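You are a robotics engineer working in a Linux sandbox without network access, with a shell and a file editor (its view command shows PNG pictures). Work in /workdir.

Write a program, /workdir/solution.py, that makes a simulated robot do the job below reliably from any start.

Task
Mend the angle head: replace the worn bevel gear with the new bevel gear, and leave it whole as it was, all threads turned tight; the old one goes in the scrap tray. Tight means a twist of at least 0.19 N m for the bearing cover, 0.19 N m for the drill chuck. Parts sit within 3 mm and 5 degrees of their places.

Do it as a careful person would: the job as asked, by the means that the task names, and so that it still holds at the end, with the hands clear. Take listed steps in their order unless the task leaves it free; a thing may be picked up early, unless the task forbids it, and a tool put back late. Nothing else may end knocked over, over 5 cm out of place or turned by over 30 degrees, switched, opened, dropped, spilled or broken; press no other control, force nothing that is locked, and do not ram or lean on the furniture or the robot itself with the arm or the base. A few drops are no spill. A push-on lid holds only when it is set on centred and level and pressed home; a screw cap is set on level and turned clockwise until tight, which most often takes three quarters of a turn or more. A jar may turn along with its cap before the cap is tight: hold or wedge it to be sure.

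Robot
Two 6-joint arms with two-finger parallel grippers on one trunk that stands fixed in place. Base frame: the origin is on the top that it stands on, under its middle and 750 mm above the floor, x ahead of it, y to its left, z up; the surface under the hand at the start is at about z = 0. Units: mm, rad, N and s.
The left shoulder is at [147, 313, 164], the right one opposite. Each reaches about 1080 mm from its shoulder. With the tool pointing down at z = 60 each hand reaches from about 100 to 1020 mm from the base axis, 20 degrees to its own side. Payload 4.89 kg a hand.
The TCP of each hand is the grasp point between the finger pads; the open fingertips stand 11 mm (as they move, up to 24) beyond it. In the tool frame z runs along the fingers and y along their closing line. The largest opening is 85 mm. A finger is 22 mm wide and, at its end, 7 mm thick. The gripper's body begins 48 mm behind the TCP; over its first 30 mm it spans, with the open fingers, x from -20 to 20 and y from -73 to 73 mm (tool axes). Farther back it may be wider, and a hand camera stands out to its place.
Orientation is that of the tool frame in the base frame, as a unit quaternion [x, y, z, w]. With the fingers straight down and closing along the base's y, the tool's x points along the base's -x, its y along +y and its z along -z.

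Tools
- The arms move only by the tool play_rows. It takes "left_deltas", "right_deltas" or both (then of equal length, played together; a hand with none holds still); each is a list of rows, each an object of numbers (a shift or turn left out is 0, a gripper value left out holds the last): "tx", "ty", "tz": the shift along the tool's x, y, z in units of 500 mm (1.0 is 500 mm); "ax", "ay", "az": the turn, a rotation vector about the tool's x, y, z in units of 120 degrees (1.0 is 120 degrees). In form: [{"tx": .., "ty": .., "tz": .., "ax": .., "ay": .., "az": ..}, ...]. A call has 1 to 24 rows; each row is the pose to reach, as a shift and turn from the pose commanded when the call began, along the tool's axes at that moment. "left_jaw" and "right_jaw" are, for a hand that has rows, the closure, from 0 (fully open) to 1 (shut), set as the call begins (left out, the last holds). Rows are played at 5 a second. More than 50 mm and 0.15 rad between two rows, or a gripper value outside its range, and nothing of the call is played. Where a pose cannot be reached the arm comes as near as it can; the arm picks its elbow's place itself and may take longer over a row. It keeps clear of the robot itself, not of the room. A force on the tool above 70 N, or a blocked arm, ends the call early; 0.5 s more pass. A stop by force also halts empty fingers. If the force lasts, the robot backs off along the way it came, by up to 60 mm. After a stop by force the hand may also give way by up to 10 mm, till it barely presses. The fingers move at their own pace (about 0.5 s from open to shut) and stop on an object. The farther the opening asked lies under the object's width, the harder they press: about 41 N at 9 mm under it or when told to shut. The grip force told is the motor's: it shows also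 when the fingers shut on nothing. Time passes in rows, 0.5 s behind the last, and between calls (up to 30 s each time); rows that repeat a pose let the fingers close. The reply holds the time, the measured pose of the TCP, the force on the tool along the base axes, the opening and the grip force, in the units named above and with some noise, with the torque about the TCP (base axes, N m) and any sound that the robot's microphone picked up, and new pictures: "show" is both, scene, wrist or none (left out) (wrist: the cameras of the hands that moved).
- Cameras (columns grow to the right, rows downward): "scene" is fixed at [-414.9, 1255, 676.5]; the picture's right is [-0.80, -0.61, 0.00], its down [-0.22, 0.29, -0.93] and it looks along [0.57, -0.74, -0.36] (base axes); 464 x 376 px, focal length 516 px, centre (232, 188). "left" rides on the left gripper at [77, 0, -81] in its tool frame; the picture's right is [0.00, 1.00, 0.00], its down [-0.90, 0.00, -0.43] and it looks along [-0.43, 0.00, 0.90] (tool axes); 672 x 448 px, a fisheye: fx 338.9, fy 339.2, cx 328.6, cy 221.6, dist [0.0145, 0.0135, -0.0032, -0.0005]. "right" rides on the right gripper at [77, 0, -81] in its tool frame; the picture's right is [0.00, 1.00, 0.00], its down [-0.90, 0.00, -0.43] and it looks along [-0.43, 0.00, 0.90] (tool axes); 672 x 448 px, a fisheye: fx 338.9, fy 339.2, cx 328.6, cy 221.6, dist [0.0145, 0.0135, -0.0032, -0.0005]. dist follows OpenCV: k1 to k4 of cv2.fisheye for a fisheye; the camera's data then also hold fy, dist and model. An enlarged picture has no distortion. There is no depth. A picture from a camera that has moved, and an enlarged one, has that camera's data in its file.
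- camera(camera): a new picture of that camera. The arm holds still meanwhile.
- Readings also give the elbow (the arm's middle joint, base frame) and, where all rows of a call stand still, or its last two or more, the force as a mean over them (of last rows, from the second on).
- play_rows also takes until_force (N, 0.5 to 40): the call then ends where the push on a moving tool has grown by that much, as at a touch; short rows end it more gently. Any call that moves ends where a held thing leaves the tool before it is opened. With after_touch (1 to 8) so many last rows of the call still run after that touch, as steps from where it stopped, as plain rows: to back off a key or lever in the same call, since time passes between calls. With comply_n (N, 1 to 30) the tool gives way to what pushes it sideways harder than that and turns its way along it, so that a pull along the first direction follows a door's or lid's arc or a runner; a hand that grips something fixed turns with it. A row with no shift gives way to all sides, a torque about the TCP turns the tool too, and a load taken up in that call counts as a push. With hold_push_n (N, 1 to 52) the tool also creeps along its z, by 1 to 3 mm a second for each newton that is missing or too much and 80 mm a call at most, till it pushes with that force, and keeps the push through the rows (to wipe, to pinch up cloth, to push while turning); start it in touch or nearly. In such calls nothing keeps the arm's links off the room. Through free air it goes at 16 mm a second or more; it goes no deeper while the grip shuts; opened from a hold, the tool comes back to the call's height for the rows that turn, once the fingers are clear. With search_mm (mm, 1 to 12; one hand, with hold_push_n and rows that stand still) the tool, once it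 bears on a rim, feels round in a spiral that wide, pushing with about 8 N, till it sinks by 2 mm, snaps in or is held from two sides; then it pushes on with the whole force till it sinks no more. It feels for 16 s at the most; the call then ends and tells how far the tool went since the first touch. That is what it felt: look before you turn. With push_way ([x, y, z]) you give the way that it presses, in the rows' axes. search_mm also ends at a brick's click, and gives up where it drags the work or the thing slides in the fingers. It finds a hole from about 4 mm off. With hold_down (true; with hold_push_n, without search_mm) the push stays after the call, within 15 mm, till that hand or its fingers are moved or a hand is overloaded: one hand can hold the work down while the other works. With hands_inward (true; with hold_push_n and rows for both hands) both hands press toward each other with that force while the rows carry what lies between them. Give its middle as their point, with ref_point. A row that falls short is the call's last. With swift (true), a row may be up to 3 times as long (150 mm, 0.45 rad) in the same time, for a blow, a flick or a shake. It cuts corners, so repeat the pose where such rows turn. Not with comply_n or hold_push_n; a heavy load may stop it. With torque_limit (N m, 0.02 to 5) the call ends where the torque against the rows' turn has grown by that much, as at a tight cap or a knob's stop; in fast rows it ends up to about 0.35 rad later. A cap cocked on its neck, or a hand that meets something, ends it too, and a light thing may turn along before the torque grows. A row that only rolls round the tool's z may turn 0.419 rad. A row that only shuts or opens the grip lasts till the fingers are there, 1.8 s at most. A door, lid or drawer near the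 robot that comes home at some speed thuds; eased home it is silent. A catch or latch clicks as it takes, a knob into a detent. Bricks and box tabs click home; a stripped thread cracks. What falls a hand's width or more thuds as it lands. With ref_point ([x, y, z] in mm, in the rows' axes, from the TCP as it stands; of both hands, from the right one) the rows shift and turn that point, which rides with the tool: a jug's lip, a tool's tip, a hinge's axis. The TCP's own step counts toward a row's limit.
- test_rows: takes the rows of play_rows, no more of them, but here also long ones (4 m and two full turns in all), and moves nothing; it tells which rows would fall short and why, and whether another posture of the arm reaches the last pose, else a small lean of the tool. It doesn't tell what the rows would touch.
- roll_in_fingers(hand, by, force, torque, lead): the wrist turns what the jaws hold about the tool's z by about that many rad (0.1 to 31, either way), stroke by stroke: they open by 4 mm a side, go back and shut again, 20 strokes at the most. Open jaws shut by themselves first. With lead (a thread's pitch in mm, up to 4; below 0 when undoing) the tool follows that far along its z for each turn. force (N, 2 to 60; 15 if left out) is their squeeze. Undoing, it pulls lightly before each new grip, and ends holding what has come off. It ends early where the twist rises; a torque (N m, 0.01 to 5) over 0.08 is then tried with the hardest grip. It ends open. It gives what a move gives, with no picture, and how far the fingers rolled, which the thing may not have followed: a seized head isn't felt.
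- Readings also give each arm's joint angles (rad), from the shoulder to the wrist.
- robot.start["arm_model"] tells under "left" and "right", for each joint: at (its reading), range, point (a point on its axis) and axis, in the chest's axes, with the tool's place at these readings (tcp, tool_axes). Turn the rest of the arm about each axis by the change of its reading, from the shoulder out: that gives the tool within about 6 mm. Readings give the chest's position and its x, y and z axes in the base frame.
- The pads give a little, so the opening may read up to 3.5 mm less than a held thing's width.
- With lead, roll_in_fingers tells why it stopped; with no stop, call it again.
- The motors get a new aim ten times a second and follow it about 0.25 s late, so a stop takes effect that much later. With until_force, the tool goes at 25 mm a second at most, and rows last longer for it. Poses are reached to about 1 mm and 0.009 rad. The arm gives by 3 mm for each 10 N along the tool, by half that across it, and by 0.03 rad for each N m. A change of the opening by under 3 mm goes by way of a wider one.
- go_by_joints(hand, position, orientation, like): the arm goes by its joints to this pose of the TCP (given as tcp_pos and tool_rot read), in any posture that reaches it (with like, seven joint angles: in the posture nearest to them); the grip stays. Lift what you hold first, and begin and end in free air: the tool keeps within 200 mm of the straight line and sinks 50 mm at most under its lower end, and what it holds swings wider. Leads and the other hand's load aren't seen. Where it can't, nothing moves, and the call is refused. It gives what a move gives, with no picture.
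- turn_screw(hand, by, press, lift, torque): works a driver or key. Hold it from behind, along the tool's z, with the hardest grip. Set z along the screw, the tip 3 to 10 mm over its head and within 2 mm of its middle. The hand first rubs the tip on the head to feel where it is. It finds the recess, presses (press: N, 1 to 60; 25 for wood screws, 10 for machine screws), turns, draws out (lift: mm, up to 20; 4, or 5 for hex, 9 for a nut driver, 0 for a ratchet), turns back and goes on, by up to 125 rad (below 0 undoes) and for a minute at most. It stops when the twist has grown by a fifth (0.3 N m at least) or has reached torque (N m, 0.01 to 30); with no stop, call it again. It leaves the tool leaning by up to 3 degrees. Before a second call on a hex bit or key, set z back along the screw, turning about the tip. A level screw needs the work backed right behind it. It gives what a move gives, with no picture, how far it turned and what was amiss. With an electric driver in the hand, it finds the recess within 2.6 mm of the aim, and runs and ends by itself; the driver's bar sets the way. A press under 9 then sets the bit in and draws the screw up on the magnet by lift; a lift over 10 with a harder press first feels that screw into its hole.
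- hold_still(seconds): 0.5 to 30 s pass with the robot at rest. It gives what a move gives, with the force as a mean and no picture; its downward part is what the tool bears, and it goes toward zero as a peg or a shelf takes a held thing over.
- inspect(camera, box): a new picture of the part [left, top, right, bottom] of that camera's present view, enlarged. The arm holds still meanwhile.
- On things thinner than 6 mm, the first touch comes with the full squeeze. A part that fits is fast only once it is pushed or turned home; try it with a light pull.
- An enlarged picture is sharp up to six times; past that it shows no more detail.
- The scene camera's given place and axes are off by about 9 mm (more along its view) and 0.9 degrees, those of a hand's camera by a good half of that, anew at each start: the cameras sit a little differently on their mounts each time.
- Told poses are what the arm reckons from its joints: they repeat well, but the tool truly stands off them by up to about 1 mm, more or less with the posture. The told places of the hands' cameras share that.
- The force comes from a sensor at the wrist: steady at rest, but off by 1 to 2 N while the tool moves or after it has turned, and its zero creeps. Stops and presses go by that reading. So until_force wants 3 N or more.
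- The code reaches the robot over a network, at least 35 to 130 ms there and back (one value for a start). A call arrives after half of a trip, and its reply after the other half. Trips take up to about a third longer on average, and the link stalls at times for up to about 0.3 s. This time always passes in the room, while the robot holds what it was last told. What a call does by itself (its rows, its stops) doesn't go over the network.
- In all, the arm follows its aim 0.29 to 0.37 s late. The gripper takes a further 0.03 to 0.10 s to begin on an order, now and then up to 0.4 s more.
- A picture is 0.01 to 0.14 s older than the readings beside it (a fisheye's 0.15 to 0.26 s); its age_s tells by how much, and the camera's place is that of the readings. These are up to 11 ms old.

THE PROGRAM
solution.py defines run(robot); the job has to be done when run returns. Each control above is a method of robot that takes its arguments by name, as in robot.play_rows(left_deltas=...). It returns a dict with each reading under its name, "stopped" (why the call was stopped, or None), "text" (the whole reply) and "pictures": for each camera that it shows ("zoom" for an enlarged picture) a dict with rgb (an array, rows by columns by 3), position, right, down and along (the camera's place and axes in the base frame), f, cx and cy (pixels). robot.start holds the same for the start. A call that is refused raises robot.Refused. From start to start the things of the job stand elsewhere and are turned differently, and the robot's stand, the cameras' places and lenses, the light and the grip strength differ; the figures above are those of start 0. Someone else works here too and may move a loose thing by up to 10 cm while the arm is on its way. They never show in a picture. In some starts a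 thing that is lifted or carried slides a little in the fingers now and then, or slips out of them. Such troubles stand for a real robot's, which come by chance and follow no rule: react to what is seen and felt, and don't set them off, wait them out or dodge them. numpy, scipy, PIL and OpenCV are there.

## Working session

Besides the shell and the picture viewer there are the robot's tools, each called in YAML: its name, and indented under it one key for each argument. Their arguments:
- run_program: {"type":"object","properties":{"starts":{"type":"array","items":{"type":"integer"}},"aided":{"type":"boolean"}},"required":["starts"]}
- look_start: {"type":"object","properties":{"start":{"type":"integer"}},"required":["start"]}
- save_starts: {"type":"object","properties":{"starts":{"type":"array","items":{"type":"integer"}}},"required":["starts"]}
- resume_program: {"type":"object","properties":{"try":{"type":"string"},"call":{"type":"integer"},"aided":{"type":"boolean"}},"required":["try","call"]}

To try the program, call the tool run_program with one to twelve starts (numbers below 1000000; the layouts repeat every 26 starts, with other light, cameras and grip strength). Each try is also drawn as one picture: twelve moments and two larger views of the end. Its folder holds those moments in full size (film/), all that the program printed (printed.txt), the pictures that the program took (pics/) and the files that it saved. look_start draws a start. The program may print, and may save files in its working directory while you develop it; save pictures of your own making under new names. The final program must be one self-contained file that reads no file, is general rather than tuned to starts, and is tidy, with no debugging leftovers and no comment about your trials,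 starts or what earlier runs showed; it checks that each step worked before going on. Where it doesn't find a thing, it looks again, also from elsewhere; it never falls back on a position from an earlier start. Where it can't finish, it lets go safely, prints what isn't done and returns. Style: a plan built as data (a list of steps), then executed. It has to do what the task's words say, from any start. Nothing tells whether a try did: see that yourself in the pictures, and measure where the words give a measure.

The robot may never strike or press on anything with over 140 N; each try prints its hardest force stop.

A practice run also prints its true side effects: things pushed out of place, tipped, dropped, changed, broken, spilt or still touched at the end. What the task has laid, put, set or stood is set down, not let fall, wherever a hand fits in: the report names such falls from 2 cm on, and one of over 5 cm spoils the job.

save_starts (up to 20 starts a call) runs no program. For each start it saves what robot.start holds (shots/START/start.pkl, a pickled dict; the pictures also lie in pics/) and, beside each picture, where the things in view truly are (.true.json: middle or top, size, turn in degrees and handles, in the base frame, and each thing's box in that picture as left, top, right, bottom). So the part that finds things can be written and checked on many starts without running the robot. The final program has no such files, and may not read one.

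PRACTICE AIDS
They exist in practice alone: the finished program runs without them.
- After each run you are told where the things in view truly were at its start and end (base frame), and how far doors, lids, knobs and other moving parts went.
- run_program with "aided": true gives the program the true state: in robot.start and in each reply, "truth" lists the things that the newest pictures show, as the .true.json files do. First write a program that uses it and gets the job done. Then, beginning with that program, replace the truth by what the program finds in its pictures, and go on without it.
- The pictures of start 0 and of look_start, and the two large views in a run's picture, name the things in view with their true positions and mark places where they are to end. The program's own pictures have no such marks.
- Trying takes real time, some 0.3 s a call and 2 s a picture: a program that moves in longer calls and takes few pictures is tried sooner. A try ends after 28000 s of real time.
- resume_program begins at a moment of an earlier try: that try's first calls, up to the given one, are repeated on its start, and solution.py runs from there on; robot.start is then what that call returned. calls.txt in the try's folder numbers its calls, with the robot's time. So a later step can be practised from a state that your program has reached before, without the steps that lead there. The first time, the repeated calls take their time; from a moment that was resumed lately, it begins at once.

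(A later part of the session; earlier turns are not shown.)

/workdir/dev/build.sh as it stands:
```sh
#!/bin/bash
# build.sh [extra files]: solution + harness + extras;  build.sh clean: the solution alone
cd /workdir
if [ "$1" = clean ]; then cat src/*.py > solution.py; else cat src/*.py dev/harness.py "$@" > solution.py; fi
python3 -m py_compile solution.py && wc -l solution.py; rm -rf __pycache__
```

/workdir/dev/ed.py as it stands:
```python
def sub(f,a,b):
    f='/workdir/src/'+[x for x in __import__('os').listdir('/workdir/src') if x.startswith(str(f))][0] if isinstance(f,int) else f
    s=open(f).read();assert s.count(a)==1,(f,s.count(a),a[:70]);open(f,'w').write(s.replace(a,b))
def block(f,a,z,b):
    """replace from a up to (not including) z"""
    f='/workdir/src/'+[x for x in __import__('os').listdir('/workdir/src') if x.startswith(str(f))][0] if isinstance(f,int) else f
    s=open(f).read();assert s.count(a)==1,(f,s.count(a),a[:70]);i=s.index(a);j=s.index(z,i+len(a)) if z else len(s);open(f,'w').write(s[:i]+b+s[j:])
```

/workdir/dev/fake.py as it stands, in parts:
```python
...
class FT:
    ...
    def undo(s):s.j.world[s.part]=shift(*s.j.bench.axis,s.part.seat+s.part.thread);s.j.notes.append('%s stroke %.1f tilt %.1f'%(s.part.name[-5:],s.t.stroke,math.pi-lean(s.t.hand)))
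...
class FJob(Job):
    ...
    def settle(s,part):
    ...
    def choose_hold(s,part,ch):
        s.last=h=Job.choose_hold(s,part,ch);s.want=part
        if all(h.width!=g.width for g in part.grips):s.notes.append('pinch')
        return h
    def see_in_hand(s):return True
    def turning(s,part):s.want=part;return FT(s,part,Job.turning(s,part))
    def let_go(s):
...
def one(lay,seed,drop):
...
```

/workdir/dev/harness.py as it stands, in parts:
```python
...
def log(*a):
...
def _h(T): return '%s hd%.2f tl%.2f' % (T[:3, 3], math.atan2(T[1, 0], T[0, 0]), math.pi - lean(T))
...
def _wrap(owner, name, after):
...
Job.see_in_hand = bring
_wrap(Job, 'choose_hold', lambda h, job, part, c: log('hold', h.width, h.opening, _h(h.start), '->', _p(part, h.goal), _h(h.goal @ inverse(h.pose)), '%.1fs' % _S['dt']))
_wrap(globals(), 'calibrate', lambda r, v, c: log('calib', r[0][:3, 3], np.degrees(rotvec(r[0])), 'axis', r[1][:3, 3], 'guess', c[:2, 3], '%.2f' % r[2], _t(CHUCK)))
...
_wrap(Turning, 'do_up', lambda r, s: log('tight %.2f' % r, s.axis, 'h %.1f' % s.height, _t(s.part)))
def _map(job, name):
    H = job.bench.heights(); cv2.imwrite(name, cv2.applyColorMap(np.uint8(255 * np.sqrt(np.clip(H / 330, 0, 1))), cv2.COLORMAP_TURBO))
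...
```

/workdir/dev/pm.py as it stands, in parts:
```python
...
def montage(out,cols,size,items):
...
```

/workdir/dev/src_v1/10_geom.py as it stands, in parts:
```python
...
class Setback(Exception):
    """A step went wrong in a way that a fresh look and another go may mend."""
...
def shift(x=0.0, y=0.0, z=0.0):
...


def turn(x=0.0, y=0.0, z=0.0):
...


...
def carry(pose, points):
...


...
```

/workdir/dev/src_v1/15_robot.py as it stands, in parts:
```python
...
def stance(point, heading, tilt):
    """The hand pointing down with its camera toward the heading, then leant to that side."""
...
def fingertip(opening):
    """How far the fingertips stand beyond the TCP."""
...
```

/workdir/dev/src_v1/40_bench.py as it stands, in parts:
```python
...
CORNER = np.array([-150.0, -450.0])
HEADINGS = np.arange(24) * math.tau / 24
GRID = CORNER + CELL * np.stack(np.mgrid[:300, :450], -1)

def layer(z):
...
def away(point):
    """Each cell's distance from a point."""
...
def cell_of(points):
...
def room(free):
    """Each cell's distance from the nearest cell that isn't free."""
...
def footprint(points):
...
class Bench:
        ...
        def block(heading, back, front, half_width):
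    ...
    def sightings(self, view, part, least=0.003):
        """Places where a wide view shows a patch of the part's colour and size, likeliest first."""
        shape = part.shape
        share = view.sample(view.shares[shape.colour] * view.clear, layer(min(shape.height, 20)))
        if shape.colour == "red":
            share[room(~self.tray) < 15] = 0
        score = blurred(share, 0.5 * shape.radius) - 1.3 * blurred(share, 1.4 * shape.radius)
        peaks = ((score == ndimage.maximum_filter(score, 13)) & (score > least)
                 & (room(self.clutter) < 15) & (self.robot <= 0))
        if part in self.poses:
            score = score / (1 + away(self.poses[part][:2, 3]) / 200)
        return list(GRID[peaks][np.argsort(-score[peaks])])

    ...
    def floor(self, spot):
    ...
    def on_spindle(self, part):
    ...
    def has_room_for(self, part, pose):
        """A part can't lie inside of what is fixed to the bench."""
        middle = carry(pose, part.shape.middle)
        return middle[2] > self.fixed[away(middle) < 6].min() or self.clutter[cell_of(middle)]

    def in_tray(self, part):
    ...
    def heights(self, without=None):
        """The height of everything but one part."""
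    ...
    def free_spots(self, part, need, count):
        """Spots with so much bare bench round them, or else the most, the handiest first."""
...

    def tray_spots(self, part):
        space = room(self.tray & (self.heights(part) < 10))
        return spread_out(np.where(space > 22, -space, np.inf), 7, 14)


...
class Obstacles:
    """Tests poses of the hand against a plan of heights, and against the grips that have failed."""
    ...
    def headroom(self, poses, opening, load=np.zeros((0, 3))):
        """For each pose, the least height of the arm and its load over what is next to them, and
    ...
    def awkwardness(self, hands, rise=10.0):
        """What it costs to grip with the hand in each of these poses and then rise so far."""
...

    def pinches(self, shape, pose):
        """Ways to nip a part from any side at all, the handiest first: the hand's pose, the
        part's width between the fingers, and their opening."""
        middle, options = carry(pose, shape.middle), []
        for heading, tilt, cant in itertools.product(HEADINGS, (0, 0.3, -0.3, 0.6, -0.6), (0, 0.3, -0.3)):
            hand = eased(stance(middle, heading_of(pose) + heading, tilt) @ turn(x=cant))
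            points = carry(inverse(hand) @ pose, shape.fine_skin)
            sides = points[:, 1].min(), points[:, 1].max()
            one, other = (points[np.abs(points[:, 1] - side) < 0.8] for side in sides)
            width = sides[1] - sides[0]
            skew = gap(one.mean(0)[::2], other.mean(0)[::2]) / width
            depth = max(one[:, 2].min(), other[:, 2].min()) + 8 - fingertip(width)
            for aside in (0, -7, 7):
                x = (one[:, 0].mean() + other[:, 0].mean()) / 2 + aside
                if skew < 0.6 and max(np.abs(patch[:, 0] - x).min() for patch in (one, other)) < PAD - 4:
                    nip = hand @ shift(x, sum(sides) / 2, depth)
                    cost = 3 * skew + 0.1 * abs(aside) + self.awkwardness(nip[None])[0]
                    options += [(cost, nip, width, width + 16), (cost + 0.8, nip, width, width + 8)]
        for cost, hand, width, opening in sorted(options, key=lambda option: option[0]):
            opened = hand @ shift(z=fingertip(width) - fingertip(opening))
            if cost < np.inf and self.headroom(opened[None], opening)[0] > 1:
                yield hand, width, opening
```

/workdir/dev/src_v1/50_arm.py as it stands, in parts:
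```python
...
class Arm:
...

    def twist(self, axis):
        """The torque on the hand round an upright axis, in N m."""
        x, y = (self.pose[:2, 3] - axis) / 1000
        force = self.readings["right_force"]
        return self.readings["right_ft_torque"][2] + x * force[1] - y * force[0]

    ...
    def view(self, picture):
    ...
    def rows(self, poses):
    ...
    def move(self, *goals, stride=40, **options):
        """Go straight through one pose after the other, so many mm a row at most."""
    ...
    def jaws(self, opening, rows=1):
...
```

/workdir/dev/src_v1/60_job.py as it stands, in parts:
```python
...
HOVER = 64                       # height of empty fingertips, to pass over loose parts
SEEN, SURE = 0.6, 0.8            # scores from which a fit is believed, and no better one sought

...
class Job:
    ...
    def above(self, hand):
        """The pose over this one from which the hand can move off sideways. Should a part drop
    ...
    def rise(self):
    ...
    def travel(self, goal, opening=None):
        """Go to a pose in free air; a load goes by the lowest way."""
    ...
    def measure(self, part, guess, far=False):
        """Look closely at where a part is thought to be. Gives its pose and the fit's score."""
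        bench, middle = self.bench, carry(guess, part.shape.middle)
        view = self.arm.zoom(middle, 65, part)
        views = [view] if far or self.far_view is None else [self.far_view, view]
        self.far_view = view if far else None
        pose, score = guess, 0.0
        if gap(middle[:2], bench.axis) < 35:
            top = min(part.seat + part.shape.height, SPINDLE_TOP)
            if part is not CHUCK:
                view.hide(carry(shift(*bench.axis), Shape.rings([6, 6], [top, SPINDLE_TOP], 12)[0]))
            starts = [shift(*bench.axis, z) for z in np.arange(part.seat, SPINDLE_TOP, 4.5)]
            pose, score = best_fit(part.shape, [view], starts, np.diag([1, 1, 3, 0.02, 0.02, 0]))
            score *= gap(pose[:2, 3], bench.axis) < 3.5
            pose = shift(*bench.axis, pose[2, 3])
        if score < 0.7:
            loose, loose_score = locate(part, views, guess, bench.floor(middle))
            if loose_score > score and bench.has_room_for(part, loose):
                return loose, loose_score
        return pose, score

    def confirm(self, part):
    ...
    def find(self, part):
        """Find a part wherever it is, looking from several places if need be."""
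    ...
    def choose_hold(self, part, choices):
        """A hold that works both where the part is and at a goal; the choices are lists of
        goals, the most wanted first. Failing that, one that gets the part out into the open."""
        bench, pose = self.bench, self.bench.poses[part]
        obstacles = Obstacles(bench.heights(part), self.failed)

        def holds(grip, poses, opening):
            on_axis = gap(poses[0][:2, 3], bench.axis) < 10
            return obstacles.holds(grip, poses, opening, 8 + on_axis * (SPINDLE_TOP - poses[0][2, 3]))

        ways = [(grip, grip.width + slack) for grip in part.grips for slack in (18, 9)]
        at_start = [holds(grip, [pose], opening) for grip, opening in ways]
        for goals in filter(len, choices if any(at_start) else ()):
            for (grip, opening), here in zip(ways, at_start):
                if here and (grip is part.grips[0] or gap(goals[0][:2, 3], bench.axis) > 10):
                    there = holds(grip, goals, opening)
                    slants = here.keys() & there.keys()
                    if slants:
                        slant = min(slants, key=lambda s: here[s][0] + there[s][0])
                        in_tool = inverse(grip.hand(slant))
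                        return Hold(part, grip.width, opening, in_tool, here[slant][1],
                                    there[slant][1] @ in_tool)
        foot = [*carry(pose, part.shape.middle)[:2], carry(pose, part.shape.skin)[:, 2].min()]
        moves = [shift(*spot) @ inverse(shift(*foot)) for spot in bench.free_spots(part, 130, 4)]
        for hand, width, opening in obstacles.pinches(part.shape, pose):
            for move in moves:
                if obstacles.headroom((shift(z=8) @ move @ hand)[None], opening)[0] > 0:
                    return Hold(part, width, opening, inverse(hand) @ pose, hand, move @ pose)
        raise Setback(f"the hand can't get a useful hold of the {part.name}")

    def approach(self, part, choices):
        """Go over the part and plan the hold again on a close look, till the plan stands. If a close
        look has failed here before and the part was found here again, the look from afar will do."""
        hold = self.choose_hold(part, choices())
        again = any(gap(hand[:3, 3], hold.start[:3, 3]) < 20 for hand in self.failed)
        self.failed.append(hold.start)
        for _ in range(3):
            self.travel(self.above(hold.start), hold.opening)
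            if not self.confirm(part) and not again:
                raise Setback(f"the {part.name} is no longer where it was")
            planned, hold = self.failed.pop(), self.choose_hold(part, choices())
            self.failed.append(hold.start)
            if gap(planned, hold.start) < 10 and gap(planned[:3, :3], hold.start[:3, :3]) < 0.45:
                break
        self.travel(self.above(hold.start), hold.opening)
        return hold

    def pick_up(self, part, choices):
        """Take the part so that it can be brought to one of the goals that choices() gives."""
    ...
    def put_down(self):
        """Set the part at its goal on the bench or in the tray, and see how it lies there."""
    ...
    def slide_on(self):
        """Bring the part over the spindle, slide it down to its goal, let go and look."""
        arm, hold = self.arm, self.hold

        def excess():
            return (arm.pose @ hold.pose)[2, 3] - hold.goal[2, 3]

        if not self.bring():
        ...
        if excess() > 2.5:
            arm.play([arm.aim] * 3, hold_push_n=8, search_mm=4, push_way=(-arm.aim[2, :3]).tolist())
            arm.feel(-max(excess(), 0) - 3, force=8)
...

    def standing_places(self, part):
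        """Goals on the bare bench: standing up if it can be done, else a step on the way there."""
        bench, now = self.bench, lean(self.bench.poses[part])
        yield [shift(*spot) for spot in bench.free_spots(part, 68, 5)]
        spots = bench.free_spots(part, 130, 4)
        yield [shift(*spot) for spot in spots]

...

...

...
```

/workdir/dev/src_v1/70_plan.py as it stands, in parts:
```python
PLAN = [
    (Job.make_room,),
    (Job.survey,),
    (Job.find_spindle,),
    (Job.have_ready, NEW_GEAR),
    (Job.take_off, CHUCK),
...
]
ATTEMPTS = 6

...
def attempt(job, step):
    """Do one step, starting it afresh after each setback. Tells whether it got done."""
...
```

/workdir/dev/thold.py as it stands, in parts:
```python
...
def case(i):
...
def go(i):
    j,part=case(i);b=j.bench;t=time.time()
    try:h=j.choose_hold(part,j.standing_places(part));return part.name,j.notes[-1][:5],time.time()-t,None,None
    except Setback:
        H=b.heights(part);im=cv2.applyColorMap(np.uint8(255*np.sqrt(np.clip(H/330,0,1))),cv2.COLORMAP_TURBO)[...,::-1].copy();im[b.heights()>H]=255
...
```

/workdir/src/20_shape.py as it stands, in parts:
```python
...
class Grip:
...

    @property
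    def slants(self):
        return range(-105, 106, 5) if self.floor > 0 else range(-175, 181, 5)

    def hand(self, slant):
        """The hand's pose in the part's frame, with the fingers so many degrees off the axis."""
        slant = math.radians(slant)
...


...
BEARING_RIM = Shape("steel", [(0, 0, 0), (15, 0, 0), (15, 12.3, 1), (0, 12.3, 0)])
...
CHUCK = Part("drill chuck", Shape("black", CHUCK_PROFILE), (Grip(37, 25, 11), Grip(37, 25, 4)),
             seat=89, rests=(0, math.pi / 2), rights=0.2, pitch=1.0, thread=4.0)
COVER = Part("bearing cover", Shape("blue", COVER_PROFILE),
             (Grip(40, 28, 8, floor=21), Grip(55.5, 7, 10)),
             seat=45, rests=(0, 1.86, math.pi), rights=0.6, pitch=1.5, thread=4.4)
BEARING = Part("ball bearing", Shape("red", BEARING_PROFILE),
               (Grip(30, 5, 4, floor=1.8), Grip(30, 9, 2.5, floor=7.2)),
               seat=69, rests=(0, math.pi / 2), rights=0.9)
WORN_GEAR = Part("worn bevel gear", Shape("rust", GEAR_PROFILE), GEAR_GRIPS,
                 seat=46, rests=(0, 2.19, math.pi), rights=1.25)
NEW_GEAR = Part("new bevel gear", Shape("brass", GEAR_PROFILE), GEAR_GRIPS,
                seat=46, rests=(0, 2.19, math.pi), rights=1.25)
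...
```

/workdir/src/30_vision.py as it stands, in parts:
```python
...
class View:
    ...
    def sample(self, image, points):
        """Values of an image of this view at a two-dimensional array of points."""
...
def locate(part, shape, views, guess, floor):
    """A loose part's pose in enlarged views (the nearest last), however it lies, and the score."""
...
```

View /workdir/view/a.png

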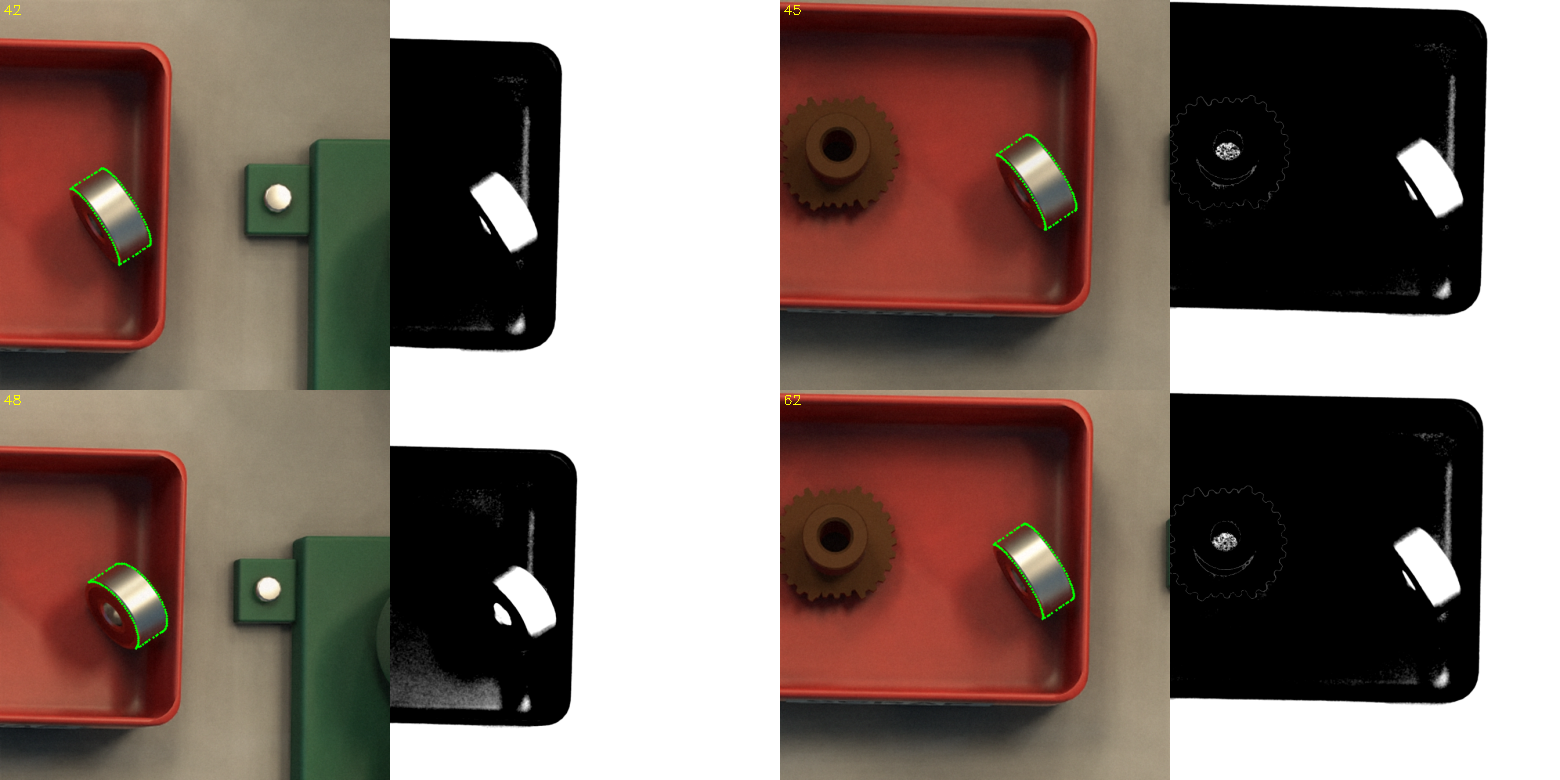

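```bash
cd /workdir; python3 - <<'E'
import sys; sys.path.insert(0,'dev')
from ed import *
sub(40,'''        if shape.colour == "red":
            share[room(~self.tray) < 15] = 0
''','''        if part is BEARING:
            steel = view.sample(view.shares["steel"] * view.clear, layer(20)) * (room(self.tray) > 9)
            share = np.where(room(~self.tray) < 15, steel, share)
''')
sub(40,'''        """A part can't lie inside of what is fixed to the bench."""
        middle = carry(pose, part.shape.middle)
        return middle[2] > self.fixed[away(middle) < 6].min() or self.clutter[cell_of(middle)]
''','''        """A part can't lie inside of what stands on the bench; the clutter's edge is a rough one."""
        middle = carry(pose, part.shape.middle)
        lowest = ndimage.minimum_filter(self.fixed, 3)[cell_of(middle)]
        return middle[2] > lowest or 0 < room(self.clutter)[cell_of(middle)] < 20
''')
sub(60,'''        if score < 0.7:
            loose, loose_score = locate(part, views, guess, bench.floor(middle))
            if loose_score > score and bench.has_room_for(part, loose):
                return loose, loose_score
        return pose, score
''','''        on_red = part is BEARING and bench.tray[cell_of(middle)]
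        for shape in (part.shape, BEARING_RIM) if on_red else (part.shape,):
            if score < 0.7:
                loose, loose_score = locate(part, shape, views, guess, bench.floor(middle))
                if loose_score > score and bench.has_room_for(part, loose):
                    pose, score = loose, loose_score
        return pose, score
''')
E
python3 - <<'E'
import re
s=open('/workdir/dev/thold.py').read()
s=s.replace("j,part=case(i);b=j.bench;t=time.time()\n","j,part=case(i);b=j.bench;t=time.time()\n    if os.environ.get('ALONE'):b.poses={p:T for p,T in b.poses.items() if p is part or b.on_spindle(p)}\n")
open('/workdir/dev/thold.py','w').write(s)
E
time ALONE=1 python3 dev/thold.py 312
```

```text
[(('ball bearing', 'FELL '), 60), (('ball bearing', 'NONE'), 7), (('ball bearing', 'pinch'), 11), (('bearing cover', 'FELL '), 73), (('bearing cover', 'NONE'), 1), (('bearing cover', 'pinch'), 4), (('drill chuck', 'FELL '), 63), (('drill chuck', 'NONE'), 3), (('drill chuck', 'pinch'), 12), (('worn bevel gear', 'FELL '), 59), (('worn bevel gear', 'NONE'), 3), (('worn bevel gear', 'pinch'), 16)] 13.666096448898315
real	6m24.098s
user	12m27.294s
sys	0m0.820s
```

View /workdir/view/a.png

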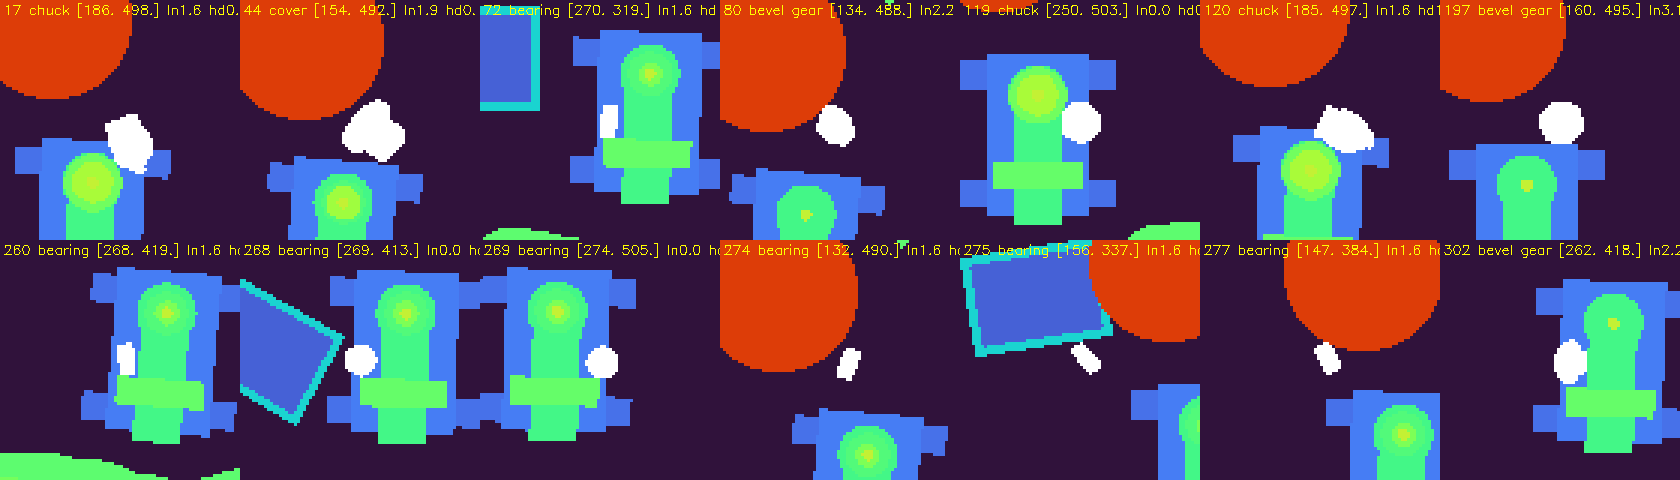

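```bash
cd /workdir; python3 - <<'E'
import sys; sys.path.insert(0,'dev')
from ed import *
sub(60,'''        goals, the most wanted first. Failing that, one that gets the part out into the open."""''',
'''        goals, the most wanted first. Else one that gets the part out into the open, or None."""''')
sub(60,'''        raise Setback(f"the hand can't get a useful hold of the {part.name}")
''','''        return None

    def plan_hold(self, part, choices):
        """Choose a hold. Where there is none, make way for the next attempt."""
        hold = self.choose_hold(part, choices())
        if hold:
            return hold
        if not self.clear_neighbour(part) and not self.bench.on_spindle(part):
            self.draw_out(part)
        raise Setback(f"the fingers had no room to take the {part.name}")

    def clear_neighbour(self, part):
        """Stand a part that is next to this one farther off. Tells whether there was one."""
        for other in self.bench.neighbours(part):
            places = functools.partial(self.standing_places, other, ROOMY)
            if self.choose_hold(other, places()):
                self.find(other)
                self.pick_up(other, places)
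                self.put_down()
                return True
        return False

    def draw_out(self, part):
        """Rest the shut fingertips on a part and draw it toward the open."""
        arm, bench = self.arm, self.bench
        obstacles = Obstacles(bench.heights(part))
        hand, pull = obstacles.drag(part.shape, bench.poses[part], bench.ways_out(part))
        self.travel(self.above(hand), 0)
        if arm.move(shift(z=-3) @ hand, stride=2, until_force=4):
            arm.move(pull @ arm.aim, stride=3, hold_push_n=4)
        bench.poses[part] = pull @ bench.poses[part]
''')
sub(60,"hold = self.choose_hold(part, choices())\n        again","hold = self.plan_hold(part, choices)\n        again")
sub(60,"self.failed.pop(), self.choose_hold(part, choices())","self.failed.pop(), self.plan_hold(part, choices)")
sub(60,"def standing_places(self, part):","def standing_places(self, part, need=SNUG):")
sub(60,"bench.free_spots(part, 68, 5)]","bench.free_spots(part, need, 5)]")
sub(60,"spots = bench.free_spots(part, 130, 4)","spots = bench.free_spots(part, ROOMY, 4)")
sub(60,"for spot in bench.free_spots(part, 130, 4)]","for spot in bench.free_spots(part, ROOMY, 4)]")
sub(60,"SEEN, SURE =","SNUG, ROOMY = 68, 130            # bare bench round a part: to stand it there, and to turn it over\nSEEN, SURE =")
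sub(40,'''    def tray_spots(self, part):''','''    def neighbours(self, part):
        """The parts on the bench that lie within a finger's breadth or two of it, nearest first."""
        distance = room(~footprint(carry(self.poses[part], part.shape.skin)))
        gaps = {other: distance[cell_of(carry(pose, other.shape.skin))].min()
                for other, pose in self.poses.items()
                if other is not part and not self.on_spindle(other) and not self.in_tray(other)}
        return [other for other in sorted(gaps, key=gaps.get) if gaps[other] < 35]

    def ways_out(self, part):
        """Short shifts over the bench, first those that give the part the most room on the way."""
        points = carry(self.poses[part], part.shape.skin)
        space = room(self.heights(part) <= points[:, 2].min() + 3)
        ways = [carry(turn(z=heading), (30, 0, 0)) for heading in HEADINGS]
        ways.sort(key=lambda way: -sum(np.sqrt(space[cell_of(points + share * way)]).sum()
                                       for share in (0.25, 0.5, 0.75, 1)))
        return [shift(*way) for way in ways[:6]]

    def tray_spots(self, part):''')
block(40,'''    def pinches(self, shape, pose):''','''        """Ways to nip''','''    def drag(self, shape, pose, pulls):
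        """A pose with the shut fingertips on top of a part, and the first pull that is free from it."""
        points = carry(pose, shape.fine_skin)
        top = points[points[:, 2] > points[:, 2].max() - 1].mean(0)
        hands = np.array([stance(top, heading, tilt) @ turn(x=cant) @ shift(z=-fingertip(0))
                          for heading, tilt, cant in POSTURES])
        for pull in pulls:
            clear = np.minimum(*(self.headroom(poses, 0)[0] for poses in (hands, pull @ hands))) > 3
            cost = np.where(clear, self.awkwardness(hands), np.inf)
            if cost.min() < np.inf:
                return hands[cost.argmin()], pull
        raise Setback("the fingers can't get at the part")

    def pinches(self, shape, pose):
''')
sub(40,"in itertools.product(HEADINGS, (0, 0.3, -0.3, 0.6, -0.6), (0, 0.3, -0.3)):","in POSTURES:")
sub(40,"GRID = CORNER","POSTURES = list(itertools.product(HEADINGS, (0, 0.3, -0.3, 0.6, -0.6), (0, 0.3, -0.3)))\nGRID = CORNER")
E
sed -i 's/POSTURES/ATTITUDES/g' src/40_bench.py; cat dev/x_lay.py dev/x_short.py dev/x_few.py
```

```text
def print(*a): log('PRINT', *a)
def lay(job, part):
    """lay the {}"""
    rng = np.random.default_rng(int(job.arm.lens['rgb'].sum()) + _S['c']); b = job.bench
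    if part.pitch and b.on_spindle(part):
        job.turning(part).undo(); b.poses[part] = shift(*b.axis, part.seat + part.thread); job.rise()
    job.find(part)
    hs = rng.permutation(12) * math.tau / 12
    def ch():
        for a in (min(part.rests[1], 1.7), 1.4, 1.1, 0.8):
            for h in hs: yield [leaning(part.shape, s, a, h) for s in b.free_spots(part, 70, 3)]
        yield from job.standing_places(part)
    for _ in range(2):
        job.pick_up(part, ch); g = job.hold.goal; job.bring(); job.set_down()
        if lean(g) > .5: break
    def shot(tag):
        job.arm.look(); t = _S['truth'][part.name]
        job.arm.zoom(np.array(t['centre']) + rng.normal(0, 8, 3) * (1, 1, 0), 65, part); log('SHOT', _S['n'], tag, part.name)
    for o in OVERVIEWS[::2]:
        job.travel(o, 60); shot('far')
    n = 0
    for _ in range(20):
        try: job.travel(job.above(stance(np.add(_S['truth'][part.name]['centre'], (0, 0, 15)), rng.uniform(0, 7), rng.uniform(-.7, .7))), part.grips[0].width + 18)
        except Setback: continue
        shot('near'); n += 1
        if n == 2: break
PLAN[3:] = [(lay, p) for p in (CHUCK, COVER, BEARING, WORN_GEAR, NEW_GEAR)] + PLAN[-1:]
ATTEMPTS = 2
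ATTEMPTS = 2
def run(robot):
    job = Job(robot)
    for step in PLAN[:4] + PLAN[-1:]:
        attempt(job, step)
ATTEMPTS=3
```

```bash
cd /workdir; python3 - <<'E'
import sys; sys.path.insert(0,'dev')
from ed import *
sub(60,'''        if arm.move(shift(z=-3) @ hand, stride=2, until_force=4):
            arm.move(pull @ arm.aim, stride=3, hold_push_n=4)
        bench.poses[part] = pull @ bench.poses[part]
''','''        if arm.move(shift(z=-6) @ hand, stride=2, until_force=4):
            arm.move(pull @ arm.aim, stride=3, hold_push_n=4, push_way=arm.down)
            bench.poses[part] = pull @ bench.poses[part]
        self.rise()
''')
sub(60,"push_way=(-arm.aim[2, :3]).tolist())","push_way=arm.down)")
sub(50,'''    def twist(self, axis):''','''    @property
    def down(self):
        """Straight down, in the axes of the rows."""
        return (-self.aim[2, :3]).tolist()

    def twist(self, axis):''')
sub(70,"ATTEMPTS = 6","ATTEMPTS = 8")
sub('/workdir/dev/harness.py',"lambda h, job, part, c: log('hold',","lambda h, job, part, c: log('NOHOLD', part.name, '%.1fs' % _S['dt']) if h is None else log('hold',")
sub('/workdir/dev/harness.py',"def _map(job, name):","""_wrap(Obstacles, 'drag', lambda r, *a: log('drag', _h(r[0]), 'by', r[1][:2, 3]))
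_wrap(Job, 'clear_neighbour', lambda r, *a: r and log('cleared a neighbour'))
def _map(job, name):""")
sub('/workdir/dev/fake.py',"s.last=h=Job.choose_hold(s,part,ch);s.want=part\n","h=Job.choose_hold(s,part,ch)\n        if h is None:return h\n        s.last=h;s.want=part\n")
sub('/workdir/dev/fake.py',"    def see_in_hand(s)","""    def draw_out(s,part):
        b=s.bench;hand,pull=Obstacles(b.heights(part)).drag(part.shape,b.poses[part],b.ways_out(part));s.want=part;s.travel(s.above(hand),0)
        s.world[part]=pull@s.world[part];s.settle(part);s.notes.append('drag %s'%pull[:2,3].round())
    def see_in_hand(s)""")
E
cat > dev/x_drag.py <<'E'

def print(*a): log('PRINT', *a)
def tumble(job, part):
    """drop and drag the {}"""
    if part in _S.setdefault('done', []): return
    _S['done'].append(part)
    rng = np.random.default_rng(int(job.arm.lens['rgb'].sum()) + _S['c']); b = job.bench
    if part.pitch and b.on_spindle(part):
        job.turning(part).undo(); b.poses[part] = shift(*b.axis, part.seat + part.thread); job.rise()
    job.find(part); job.pick_up(part, lambda: job.standing_places(part))
    if rng.random() < .5: spot = b.axis + (rng.uniform(35, 50), -24 - part.shape.radius)
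    else:
        c = GRID[(room(b.tray) > part.shape.radius + 4) & (room(b.tray) < part.shape.radius + 9)]; spot = c[rng.integers(len(c))]
    job.travel(job.above(shift(*(spot - job.arm.aim[:2, 3]), -job.arm.aim[2, 3]) @ job.arm.aim))
    job.let_go(); job.arm.jaws(job.arm.opening, rows=5); job.rise(); log('DROP', part.name, spot)
    job.find(part); job.draw_out(part); job.find(part)
PLAN[4:] = [s for p in (NEW_GEAR, CHUCK, COVER, BEARING, WORN_GEAR) for s in ((tumble, p), (Job.take_off, p))] + PLAN[-1:]
ATTEMPTS = 4
E
dev/build.sh dev/x_drag.py
```

```text
1758 solution.py
```

run_program:
  starts: [260,261,262,264,266,269]
  aided: true

```text
start 260: the program ran to its end; ended at 485 s after 332 calls; force stops 0; side effects: none; picture: runs/023_start260/film.png
truly, at the start (base frame, mm): new bevel gear middle [216.0, 325.0, 12.0], turned 1.0 degrees; bearing cover middle [222.0, 460.0, 66.0], turned -90.0 degrees; drill chuck middle [222.0, 460.0, 116.0], turned -90.0 degrees; head scrap top [222.0, 70.0, 4.0], turned -92.0 degrees; leaflet middle [465.0, 379.0, 133.0], turned -94.0 degrees
truly, at the end (base frame, mm): new bevel gear middle [256.0, 331.0, 12.0], turned -1.0 degrees; ball bearing middle [270.0, 433.0, 25.0], turned -3.0 degrees; bearing cover middle [222.0, 247.0, 21.0], turned -18.0 degrees; drill chuck middle [138.0, 260.0, 28.0], turned 61.0 degrees; worn bevel gear middle [222.0, 460.0, 58.0], turned -90.0 degrees; head scrap top [235.0, 75.0, 4.0], turned -92.0 degrees; scrap tray middle [235.0, 75.0, 14.0], turned -92.0 degrees; leaflet middle [465.0, 379.0, 133.0], turned -94.0 degrees

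start 261: the program ran to its end; ended at 821 s after 569 calls; force stops 0; side effects: head scrap was pushed out of place; picture: runs/023_start261/film.png
truly, at the start (base frame, mm): new bevel gear middle [235.0, 197.0, 12.0], turned -127.0 degrees; bearing cover middle [222.0, 360.0, 66.0], turned -90.0 degrees; drill chuck middle [222.0, 360.0, 116.0], turned -90.0 degrees; head scrap top [222.0, -30.0, 4.0], turned -92.0 degrees; scrap tray middle [222.0, -30.0, 14.0], turned -92.0 degrees
truly, at the end (base frame, mm): new bevel gear middle [275.0, 226.0, 12.0], turned -114.0 degrees; bearing cover middle [222.0, 360.0, 66.0], turned -90.0 degrees; drill chuck middle [300.0, 148.0, 32.0], turned -86.0 degrees; head scrap top [342.0, 163.0, 4.0], turned 60.0 degrees; scrap tray middle [342.0, 163.0, 14.0], turned 60.0 degrees; leaflet middle [469.0, 468.0, 133.0], turned -74.0 degrees

start 262: the program ran to its end; ended at 134 s after 97 calls; force stops 0; side effects: none; picture: runs/023_start262/film.png
truly, at the start (base frame, mm): new bevel gear middle [264.0, 291.0, 12.0], turned 176.0 degrees; bearing cover middle [222.0, 460.0, 66.0], turned -90.0 degrees; drill chuck middle [222.0, 460.0, 116.0], turned -90.0 degrees; head scrap top [144.0, 135.0, 4.0], turned -98.0 degrees; leaflet middle [536.0, 453.0, 133.0], turned -84.0 degrees
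truly, at the end (base frame, mm): new bevel gear middle [254.0, 415.0, 22.0], turned 169.0 degrees; bearing cover middle [222.0, 460.0, 66.0], turned -90.0 degrees; drill chuck middle [222.0, 460.0, 116.0], turned -90.0 degrees; head scrap top [144.0, 135.0, 4.0], turned -98.0 degrees; scrap tray middle [144.0, 135.0, 14.0], turned -98.0 degrees

start 264: the program ran to its end; ended at 736 s after 462 calls; force stops 0; side effects: none; picture: runs/023_start264/film.png
truly, at the start (base frame, mm): new bevel gear middle [239.0, 190.0, 12.0], turned 90.0 degrees; bearing cover middle [222.0, 460.0, 66.0], turned -90.0 degrees; drill chuck middle [222.0, 460.0, 116.0], turned -90.0 degrees; head scrap top [111.0, 259.0, 4.0], turned 93.0 degrees
truly, at the end (base frame, mm): new bevel gear middle [235.0, -10.0, 12.0], turned 49.0 degrees; ball bearing middle [269.0, 384.0, 6.0], turned -76.0 degrees; bearing cover middle [268.0, 141.0, 21.0], turned -174.0 degrees; drill chuck middle [175.0, 278.0, 28.0], turned 97.0 degrees; worn bevel gear middle [233.0, 381.0, 12.0], turned -101.0 degrees; head scrap top [62.0, 246.0, 4.0], turned 110.0 degrees; leaflet middle [533.0, 379.0, 133.0], turned -104.0 degrees

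start 266: the program ran to its end; ended at 769 s after 492 calls; force stops 0; side effects: none; picture: runs/023_start266/film.png
truly, at the start (base frame, mm): new bevel gear middle [156.0, 180.0, 12.0], turned 46.0 degrees; bearing cover middle [222.0, 460.0, 66.0], turned -90.0 degrees; drill chuck middle [222.0, 460.0, 116.0], turned -90.0 degrees; head scrap top [288.0, 289.0, 4.0], turned -173.0 degrees; leaflet middle [547.0, 419.0, 133.0], turned -105.0 degrees
truly, at the end (base frame, mm): new bevel gear middle [155.0, 247.0, 12.0], turned 83.0 degrees; ball bearing middle [302.0, 142.0, 6.0], turned -76.0 degrees; bearing cover middle [192.0, 315.0, 21.0], turned -53.0 degrees; drill chuck middle [216.0, 166.0, 28.0], turned -101.0 degrees; worn bevel gear middle [128.0, 159.0, 12.0], turned -53.0 degrees; head scrap top [318.0, 264.0, 4.0], turned -174.0 degrees; scrap tray middle [318.0, 264.0, 14.0], turned -174.0 degrees

start 269: the program ran to its end; ended at 644 s after 384 calls; force stops 0; side effects: none; picture: runs/023_start269/film.png
truly, at the start (base frame, mm): new bevel gear middle [259.0, 362.0, 12.0], turned 55.0 degrees; bearing cover middle [222.0, 460.0, 66.0], turned -90.0 degrees; drill chuck middle [222.0, 460.0, 116.0], turned -90.0 degrees; head scrap top [278.0, 240.0, 4.0], turned -11.0 degrees; leaflet middle [514.0, 499.0, 133.0], turned -80.0 degrees; scrap tray middle [278.0, 240.0, 14.0], turned -11.0 degrees
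truly, at the end (base frame, mm): new bevel gear middle [252.0, 73.0, 12.0], turned -180.0 degrees; ball bearing middle [257.0, 353.0, 6.0], turned -90.0 degrees; bearing cover middle [148.0, 134.0, 21.0], turned -51.0 degrees; drill chuck middle [145.0, 263.0, 28.0], turned -12.0 degrees; worn bevel gear middle [194.0, 333.0, 12.0], turned -88.0 degrees; head scrap top [288.0, 241.0, 4.0], turned -12.0 degrees; scrap tray middle [288.0, 241.0, 14.0], turned -12.0 degrees
```

```bash
cd /workdir; cat > dev/drags.py <<'E'
import sys,re,glob
for d in sorted(glob.glob('runs/%s_*'%sys.argv[1])):
    L=open(d+'/log.txt').read().split('\n');print('==',d)
    tr=lambda x:x.split('TRUE')[1].rsplit(' ',1)[0].replace('.0','')
    for i,l in enumerate(L):
        if ' drag [' in l:
            a=[x for x in L[:i] if 'measure' in x][-1];b=[x for x in L[i:] if 'measure' in x][:1]
            print(' ',l.split()[1],' '.join(a.split()[4:6]),l.split(' tl')[1],tr(a),'->',b and tr(b[0]))
        elif 'PRINT Setb' in l:print('    ',l.split()[1],l.split(': ',1)[1][:70])
        elif 'cleared' in l:print('    ',l)
E
python3 dev/drags.py 023
```

```text
== runs/023_start260
  c50 new bevel 0.00 by [29.   7.8]  [195, 49, 16] ln0 ->  [224, 56, 16] ln0
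  c148 drill chuck 0.30 by [-26. -15.]  [351, 362, 18] ln90 ->  [339, 365, 19] ln90
  c261 bearing cover 0.00 by [29.   7.8]  [204, 66, 25] ln0 ->  [217, 71, 25] ln0
     c312 the fingers can't get at the part
     c316 the fingers can't get at the part
     c320 the fingers can't get at the part
     c324 the fingers can't get at the part
     c328 the fingers can't get at the part
== runs/023_start261
  c47 new bevel 0.00 by [15. 26.]  [201, -72, 16] ln0 ->  [213, -52, 16] ln0
  c148 drill chuck 0.00 by [ -0. -30.]  [225, 16, 32] ln0 ->  [227, 17, 32] ln0
     c249 the drill chuck won't stand on the bench
     c345 the drill chuck won't stand on the bench
     c441 the drill chuck won't stand on the bench
     c565 the drill chuck won't stand on the bench
== runs/023_start262
  c50 new bevel 0.30 by [-15. -26.]  [260, 414, 22] ln0 ->  [258, 414, 22] ln0
  c63 new bevel 0.30 by [-15. -26.]  [258, 414, 22] ln0 ->  [257, 414, 22] ln0
     c69 the fingers had no room to take the new bevel gear
  c76 new bevel 0.30 by [-15. -26.]  [257, 414, 22] ln0 ->  [254, 415, 22] ln0
     c82 the fingers had no room to take the new bevel gear
  c89 new bevel 0.30 by [ -7.8 -29. ]  [254, 415, 22] ln0 ->  [254, 415, 22] ln0
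     c89 there is no clear way for the hand
  c93 new bevel 0.30 by [ -7.8 -29. ]  [254, 415, 22] ln0 -> []
     c93 there is no clear way for the hand
== runs/023_start264
  c48 new bevel 0.30 by [-15. -26.]  [263, 415, 22] ln0 ->  [260, 416, 22] ln0
  c61 new bevel 0.30 by [-15. -26.]  [260, 416, 22] ln0 ->  [259, 417, 22] ln0
     c67 the fingers had no room to take the new bevel gear
  c74 new bevel 0.30 by [-15. -26.]  [259, 417, 22] ln0 ->  [258, 417, 22] ln0
     c80 the fingers had no room to take the new bevel gear
  c87 new bevel 0.30 by [ -7.8 -29. ]  [258, 417, 22] ln0 ->  [254, 401, 18] ln31
     c93 the fingers had no room to take the new bevel gear
  c190 drill chuck 0.00 by [29.  -7.8]  [221, 53, 19] ln90 ->  [224, 46, 19] ln90
  c281 bearing cover 0.00 by [  7.8 -29. ]  [191, 236, 24] ln107 ->  [195, 230, 25] ln107
  c333 ball bearing 0.30 by [ -7.8 -29. ]  [273, 401, 12] ln29 ->  [269, 384, 6] ln0
  c367 worn bevel 0.30 by [-26. -15.]  [257, 416, 22] ln0 ->  [236, 400, 18] ln29
     670.7 c423 cleared a neighbour
     c423 the fingers had no room to take the worn bevel gear
  c438 worn bevel 0.00 by [ -0. -30.]  [236, 400, 18] ln29 ->  [235, 396, 17] ln24
     c443 the fingers had no room to take the worn bevel gear
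  c449 worn bevel 0.00 by [ -7.8 -29. ]  [235, 396, 17] ln24 ->  [233, 381, 12] ln0
     c454 the fingers had no room to take the worn bevel gear
== runs/023_start266
  c50 new bevel 0.00 by [30.  0.]  [254, 284, 16] ln0 ->  [283, 284, 16] ln0
  c148 drill chuck 0.30 by [ 26. -15.]  [114, 320, 19] ln90 ->  [114, 320, 19] ln90
     c148 there is no clear way for the hand
     c156 the drill chuck is no longer where it was
     c170 there is no clear way for the hand
     c183 stopped in row 3 (right hand): the held thing left the tool; the comma
  c286 bearing cover 0.00 by [ 21.2 -21.2]  [257, 303, 25] ln0 ->  [273, 291, 25] ln0
  c297 bearing cover 0.00 by [ 21.2 -21.2]  [273, 291, 25] ln0 ->  [290, 277, 25] ln0
     c302 the fingers had no room to take the bearing cover
     c348 the fingers can't get at the part
  c413 worn bevel 0.00 by [21.2 21.2]  [280, 235, 16] ln0 ->  [300, 256, 16] ln0
     c432 the fingers didn't close on the worn bevel gear
     c446 the fingers didn't close on the worn bevel gear
  c452 worn bevel 0.00 by [21.2 21.2]  [298, 246, 16] ln0 ->  [319, 267, 16] ln0
     c457 the fingers had no room to take the worn bevel gear
== runs/023_start269
  c50 new bevel 0.00 by [-7.8 29. ]  [291, 209, 19] ln125 ->  [290, 225, 16] ln180
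  c150 drill chuck 0.00 by [-21.2  21.2]  [294, 229, 23] ln90 ->  [282, 241, 22] ln90
  c249 bearing cover 0.00 by [-21.2 -21.2]  [314, 256, 36] ln32 ->  [247, 228, 28] ln107
  c302 ball bearing 0.00 by [-7.8 29. ]  [291, 214, 10] ln0 ->  [284, 243, 10] ln0
  c353 worn bevel 0.00 by [-26. -15.]  [305, 251, 16] ln0 ->  [280, 236, 16] ln0
```

```bash
cd /workdir; sed -n '/ c148 /,/ c200 /p' runs/023_start261/log.txt | cut -c1-200 | head -24; grep -A8 "drag \[" runs/023_start262/moves.txt | cut -c1-220 | head -12; python3 - <<'E'
import sys; sys.path.insert(0,'dev')
from off import *
it=[]
o=sorted(glob.glob('runs/023_start261/o*.jpg'));it+=[(cv2.imread(f)[...,::-1],f[-13:]) for f in o[13:21]]
for s in (260,262):
    o=sorted(glob.glob('runs/023_start%d/o*.jpg'%s));it+=[(cv2.imread(f)[...,::-1],f[-17:]) for f in o[-2:]]
montage('a',4,390,it)
E
```

```text
212.2 c148 measure v28 drill chuck far loc 0.97 [225.9  15.1  31.4] ln0 hd0 TRUE [225.0, 16.0, 32.0] ln0 0.1s
212.2 c148 drag [225.9  15.1  82.7] hd-2.09 tl0.00 by [ -0. -30.]
224.3 c157 measure v30 drill chuck far loc 0.98 [227.1  16.5  31.4] ln0 hd0 TRUE [227.0, 17.0, 32.0] ln0 0.1s
224.3 c157 STEP take the drill chuck off and stand it aside
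224.3 c159 measure v32 drill chuck far loc 0.98 [227.2  16.5  31.4] ln0 hd0 TRUE [227.0, 17.0, 32.0] ln0 0.1s
224.3 c159 hold 37 55 [227.2  16.5  40.5] hd-3.11 tl0.00 -> [138.  240.   27.4] ln0 hd0 [138.  240.   36.5] hd-1.83 tl0.00 0.3s
227.8 c162 measure v33 drill chuck  loc 0.99 [226.1  16.6  31.4] ln0 hd0 TRUE [227.0, 17.0, 32.0] ln0 0.1s
227.8 c162 hold 37 55 [226.1  16.6  40.5] hd-3.10 tl0.00 -> [138.  240.   27.4] ln0 hd0 [138.  240.   36.5] hd-1.83 tl0.00 0.3s
244.1 c171 inhand v34 drill chuck 0.94 [-1.   0.8 -0.3] [ 0.1  0.5 -0. ] [138.  240.9  70.5] ln1 hd-126 TRUE [139.0, 240.0, 71.0] ln0
251.9 c177 measure v35 drill chuck  loc 0.96 [135.2 239.8  36.3] ln1 hd-177 TRUE [137.0, 241.0, 33.0] ln4 0.1s
251.9 c177 hold 37 55 [135.  239.7  45.5] hd-1.79 tl0.02 -> [138.  240.   27.4] ln0 hd0 [138.  240.   36.5] hd-1.83 tl0.00 0.3s
253.3 c180 measure v36 drill chuck  loc 0.95 [135.4 239.8  36.3] ln1 hd180 TRUE [137.0, 241.0, 33.0] ln4 0.1s
253.3 c180 hold 37 55 [135.2 239.8  45.5] hd-1.84 tl0.02 -> [138.  240.   27.4] ln0 hd0 [138.  240.   36.5] hd-1.83 tl0.00 0.3s
267.1 c189 inhand v37 drill chuck 0.92 [-0.4 -0.1 -3.6] [ 0.2 -0.1 -0. ] [138.8 240.5  68.1] ln0 hd-73 TRUE [140.0, 240.0, 68.0] ln3
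276.6 c195 measure v38 drill chuck  loc 0.96 [138.2 239.4  33.8] ln1 hd-169 TRUE [140.0, 239.0, 33.0] ln4 0.1s
276.6 c195 hold 37 55 [138.1 239.3  42.9] hd-1.90 tl0.01 -> [138.  240.   27.4] ln0 hd0 [138.  240.   36.5] hd-1.83 tl0.00 0.3s
278.0 c198 measure v39 drill chuck  loc 0.97 [138.3 239.8  33.8] ln1 hd-170 TRUE [140.0, 239.0, 33.0] ln4 0.1s
278.0 c198 hold 37 55 [138.2 239.8  42.9] hd-1.91 tl0.01 -> [138.  240.   27.4] ln0 hd0 [138.  240.   36.5] hd-1.83 tl0.00 0.3s
292.0 c207 inhand v40 drill chuck 0.90 [-0.8  0.4  0.6] [ 0.1 -0.3 -0. ] [138.8 240.2  71. ] ln0 hd29 TRUE [140.0, 240.0, 71.0] ln1
300.5 c213 measure v41 drill chuck  loc 0.96 [136.6 240.8  33.9] ln0 hd147 TRUE [138.0, 241.0, 33.0] ln4 0.1s
300.5 c213 hold 37 55 [136.5 240.8  43.1] hd-1.89 tl0.01 -> [138.  240.   27.4] ln0 hd0 [138.  240.   36.5] hd-1.83 tl0.00 0.3s
301.9 c216 measure v42 drill chuck  loc 0.97 [136.7 241.1  33.9] ln0 hd147 TRUE [138.0, 241.0, 33.0] ln4 0.1s
301.9 c216 hold 37 55 [136.6 241.1  43.1] hd-1.88 tl0.01 -> [138.  240.   27.4] ln0 hd0 [138.  240.   36.5] hd-1.83 tl0.00 0.3s
315.9 c225 inhand v43 drill chuck 0.91 [-0.9 -0.2 -0.5] [0.2 0.4 0. ] [138.6 240.5  70.2] ln0 hd-177 TRUE [140.0, 240.0, 70.0] ln2
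58.2 c50 drag [258.1 407.9  53.9] hd-1.83 tl0.30 by [-15. -26.]
63.8 c52 12 [263.7 381.7 128.2] hd-1.98 tl0.26 F [0.3, 0.4, -0.4] T [-0.05, 0.06, -0.01] w 0.0 26.4 
65.0 c53 2 [258.3 408.2  96.7] hd-1.83 tl0.30 F [0.5, 0.9, 0.0] T [-0.12, 0.09, -0.03] w 0.0 26.7 
69.9 c54 24 [258.3 408.5  59.2] hd-1.83 tl0.30 F [-0.3, 0.2, 1.7] T [-0.06, -0.03, -0.02] w 0.0 23.6 stopped in row 22 (right hand): the force on the tool changed by as much as was asked; the
72.7 c55 10 [243.1 382.9  50.9] hd-1.83 tl0.30 F [0.2, 0.5, 0.5] T [-0.09, 0.04, -0.01] w 0.0 27.0 
74.0 c56 3 [243.5 382.1  88.5] hd-1.83 tl0.30 F [-1.2, 0.3, 0.4] T [-0.06, -0.14, -0.08] w 0.0 26.9 
77.2 c58 12 [303.6 188.1 351.7] hd-2.99 tl0.39 F [4.3, -1.9, -1.4] T [0.22, 0.5, 0.05] w 60.4 0.1 
78.3 c59 2 [309.9 168.5 379.2] hd-3.14 tl0.44 F [3.8, -1.9, -1.9] T [0.22, 0.41, 0.03] w 60.4 0.0 
78.3 c61 measure v16 new bevel gear far loc 0.97 [257.3 414.4  19.5] ln0 hd0 TRUE [258.0, 414.0, 22.0] ln0 0.1s
--
78.3 c63 drag [255.7 407.7  53.9] hd-1.83 tl0.30 by [-15. -26.]
85.0 c65 12 [261.3 380.4 131.1] hd-1.98 tl0.26 F [-0.3, -0.7, 0.1] T [0.09, -0.04, -0.01] w 0.0 25.0 
```

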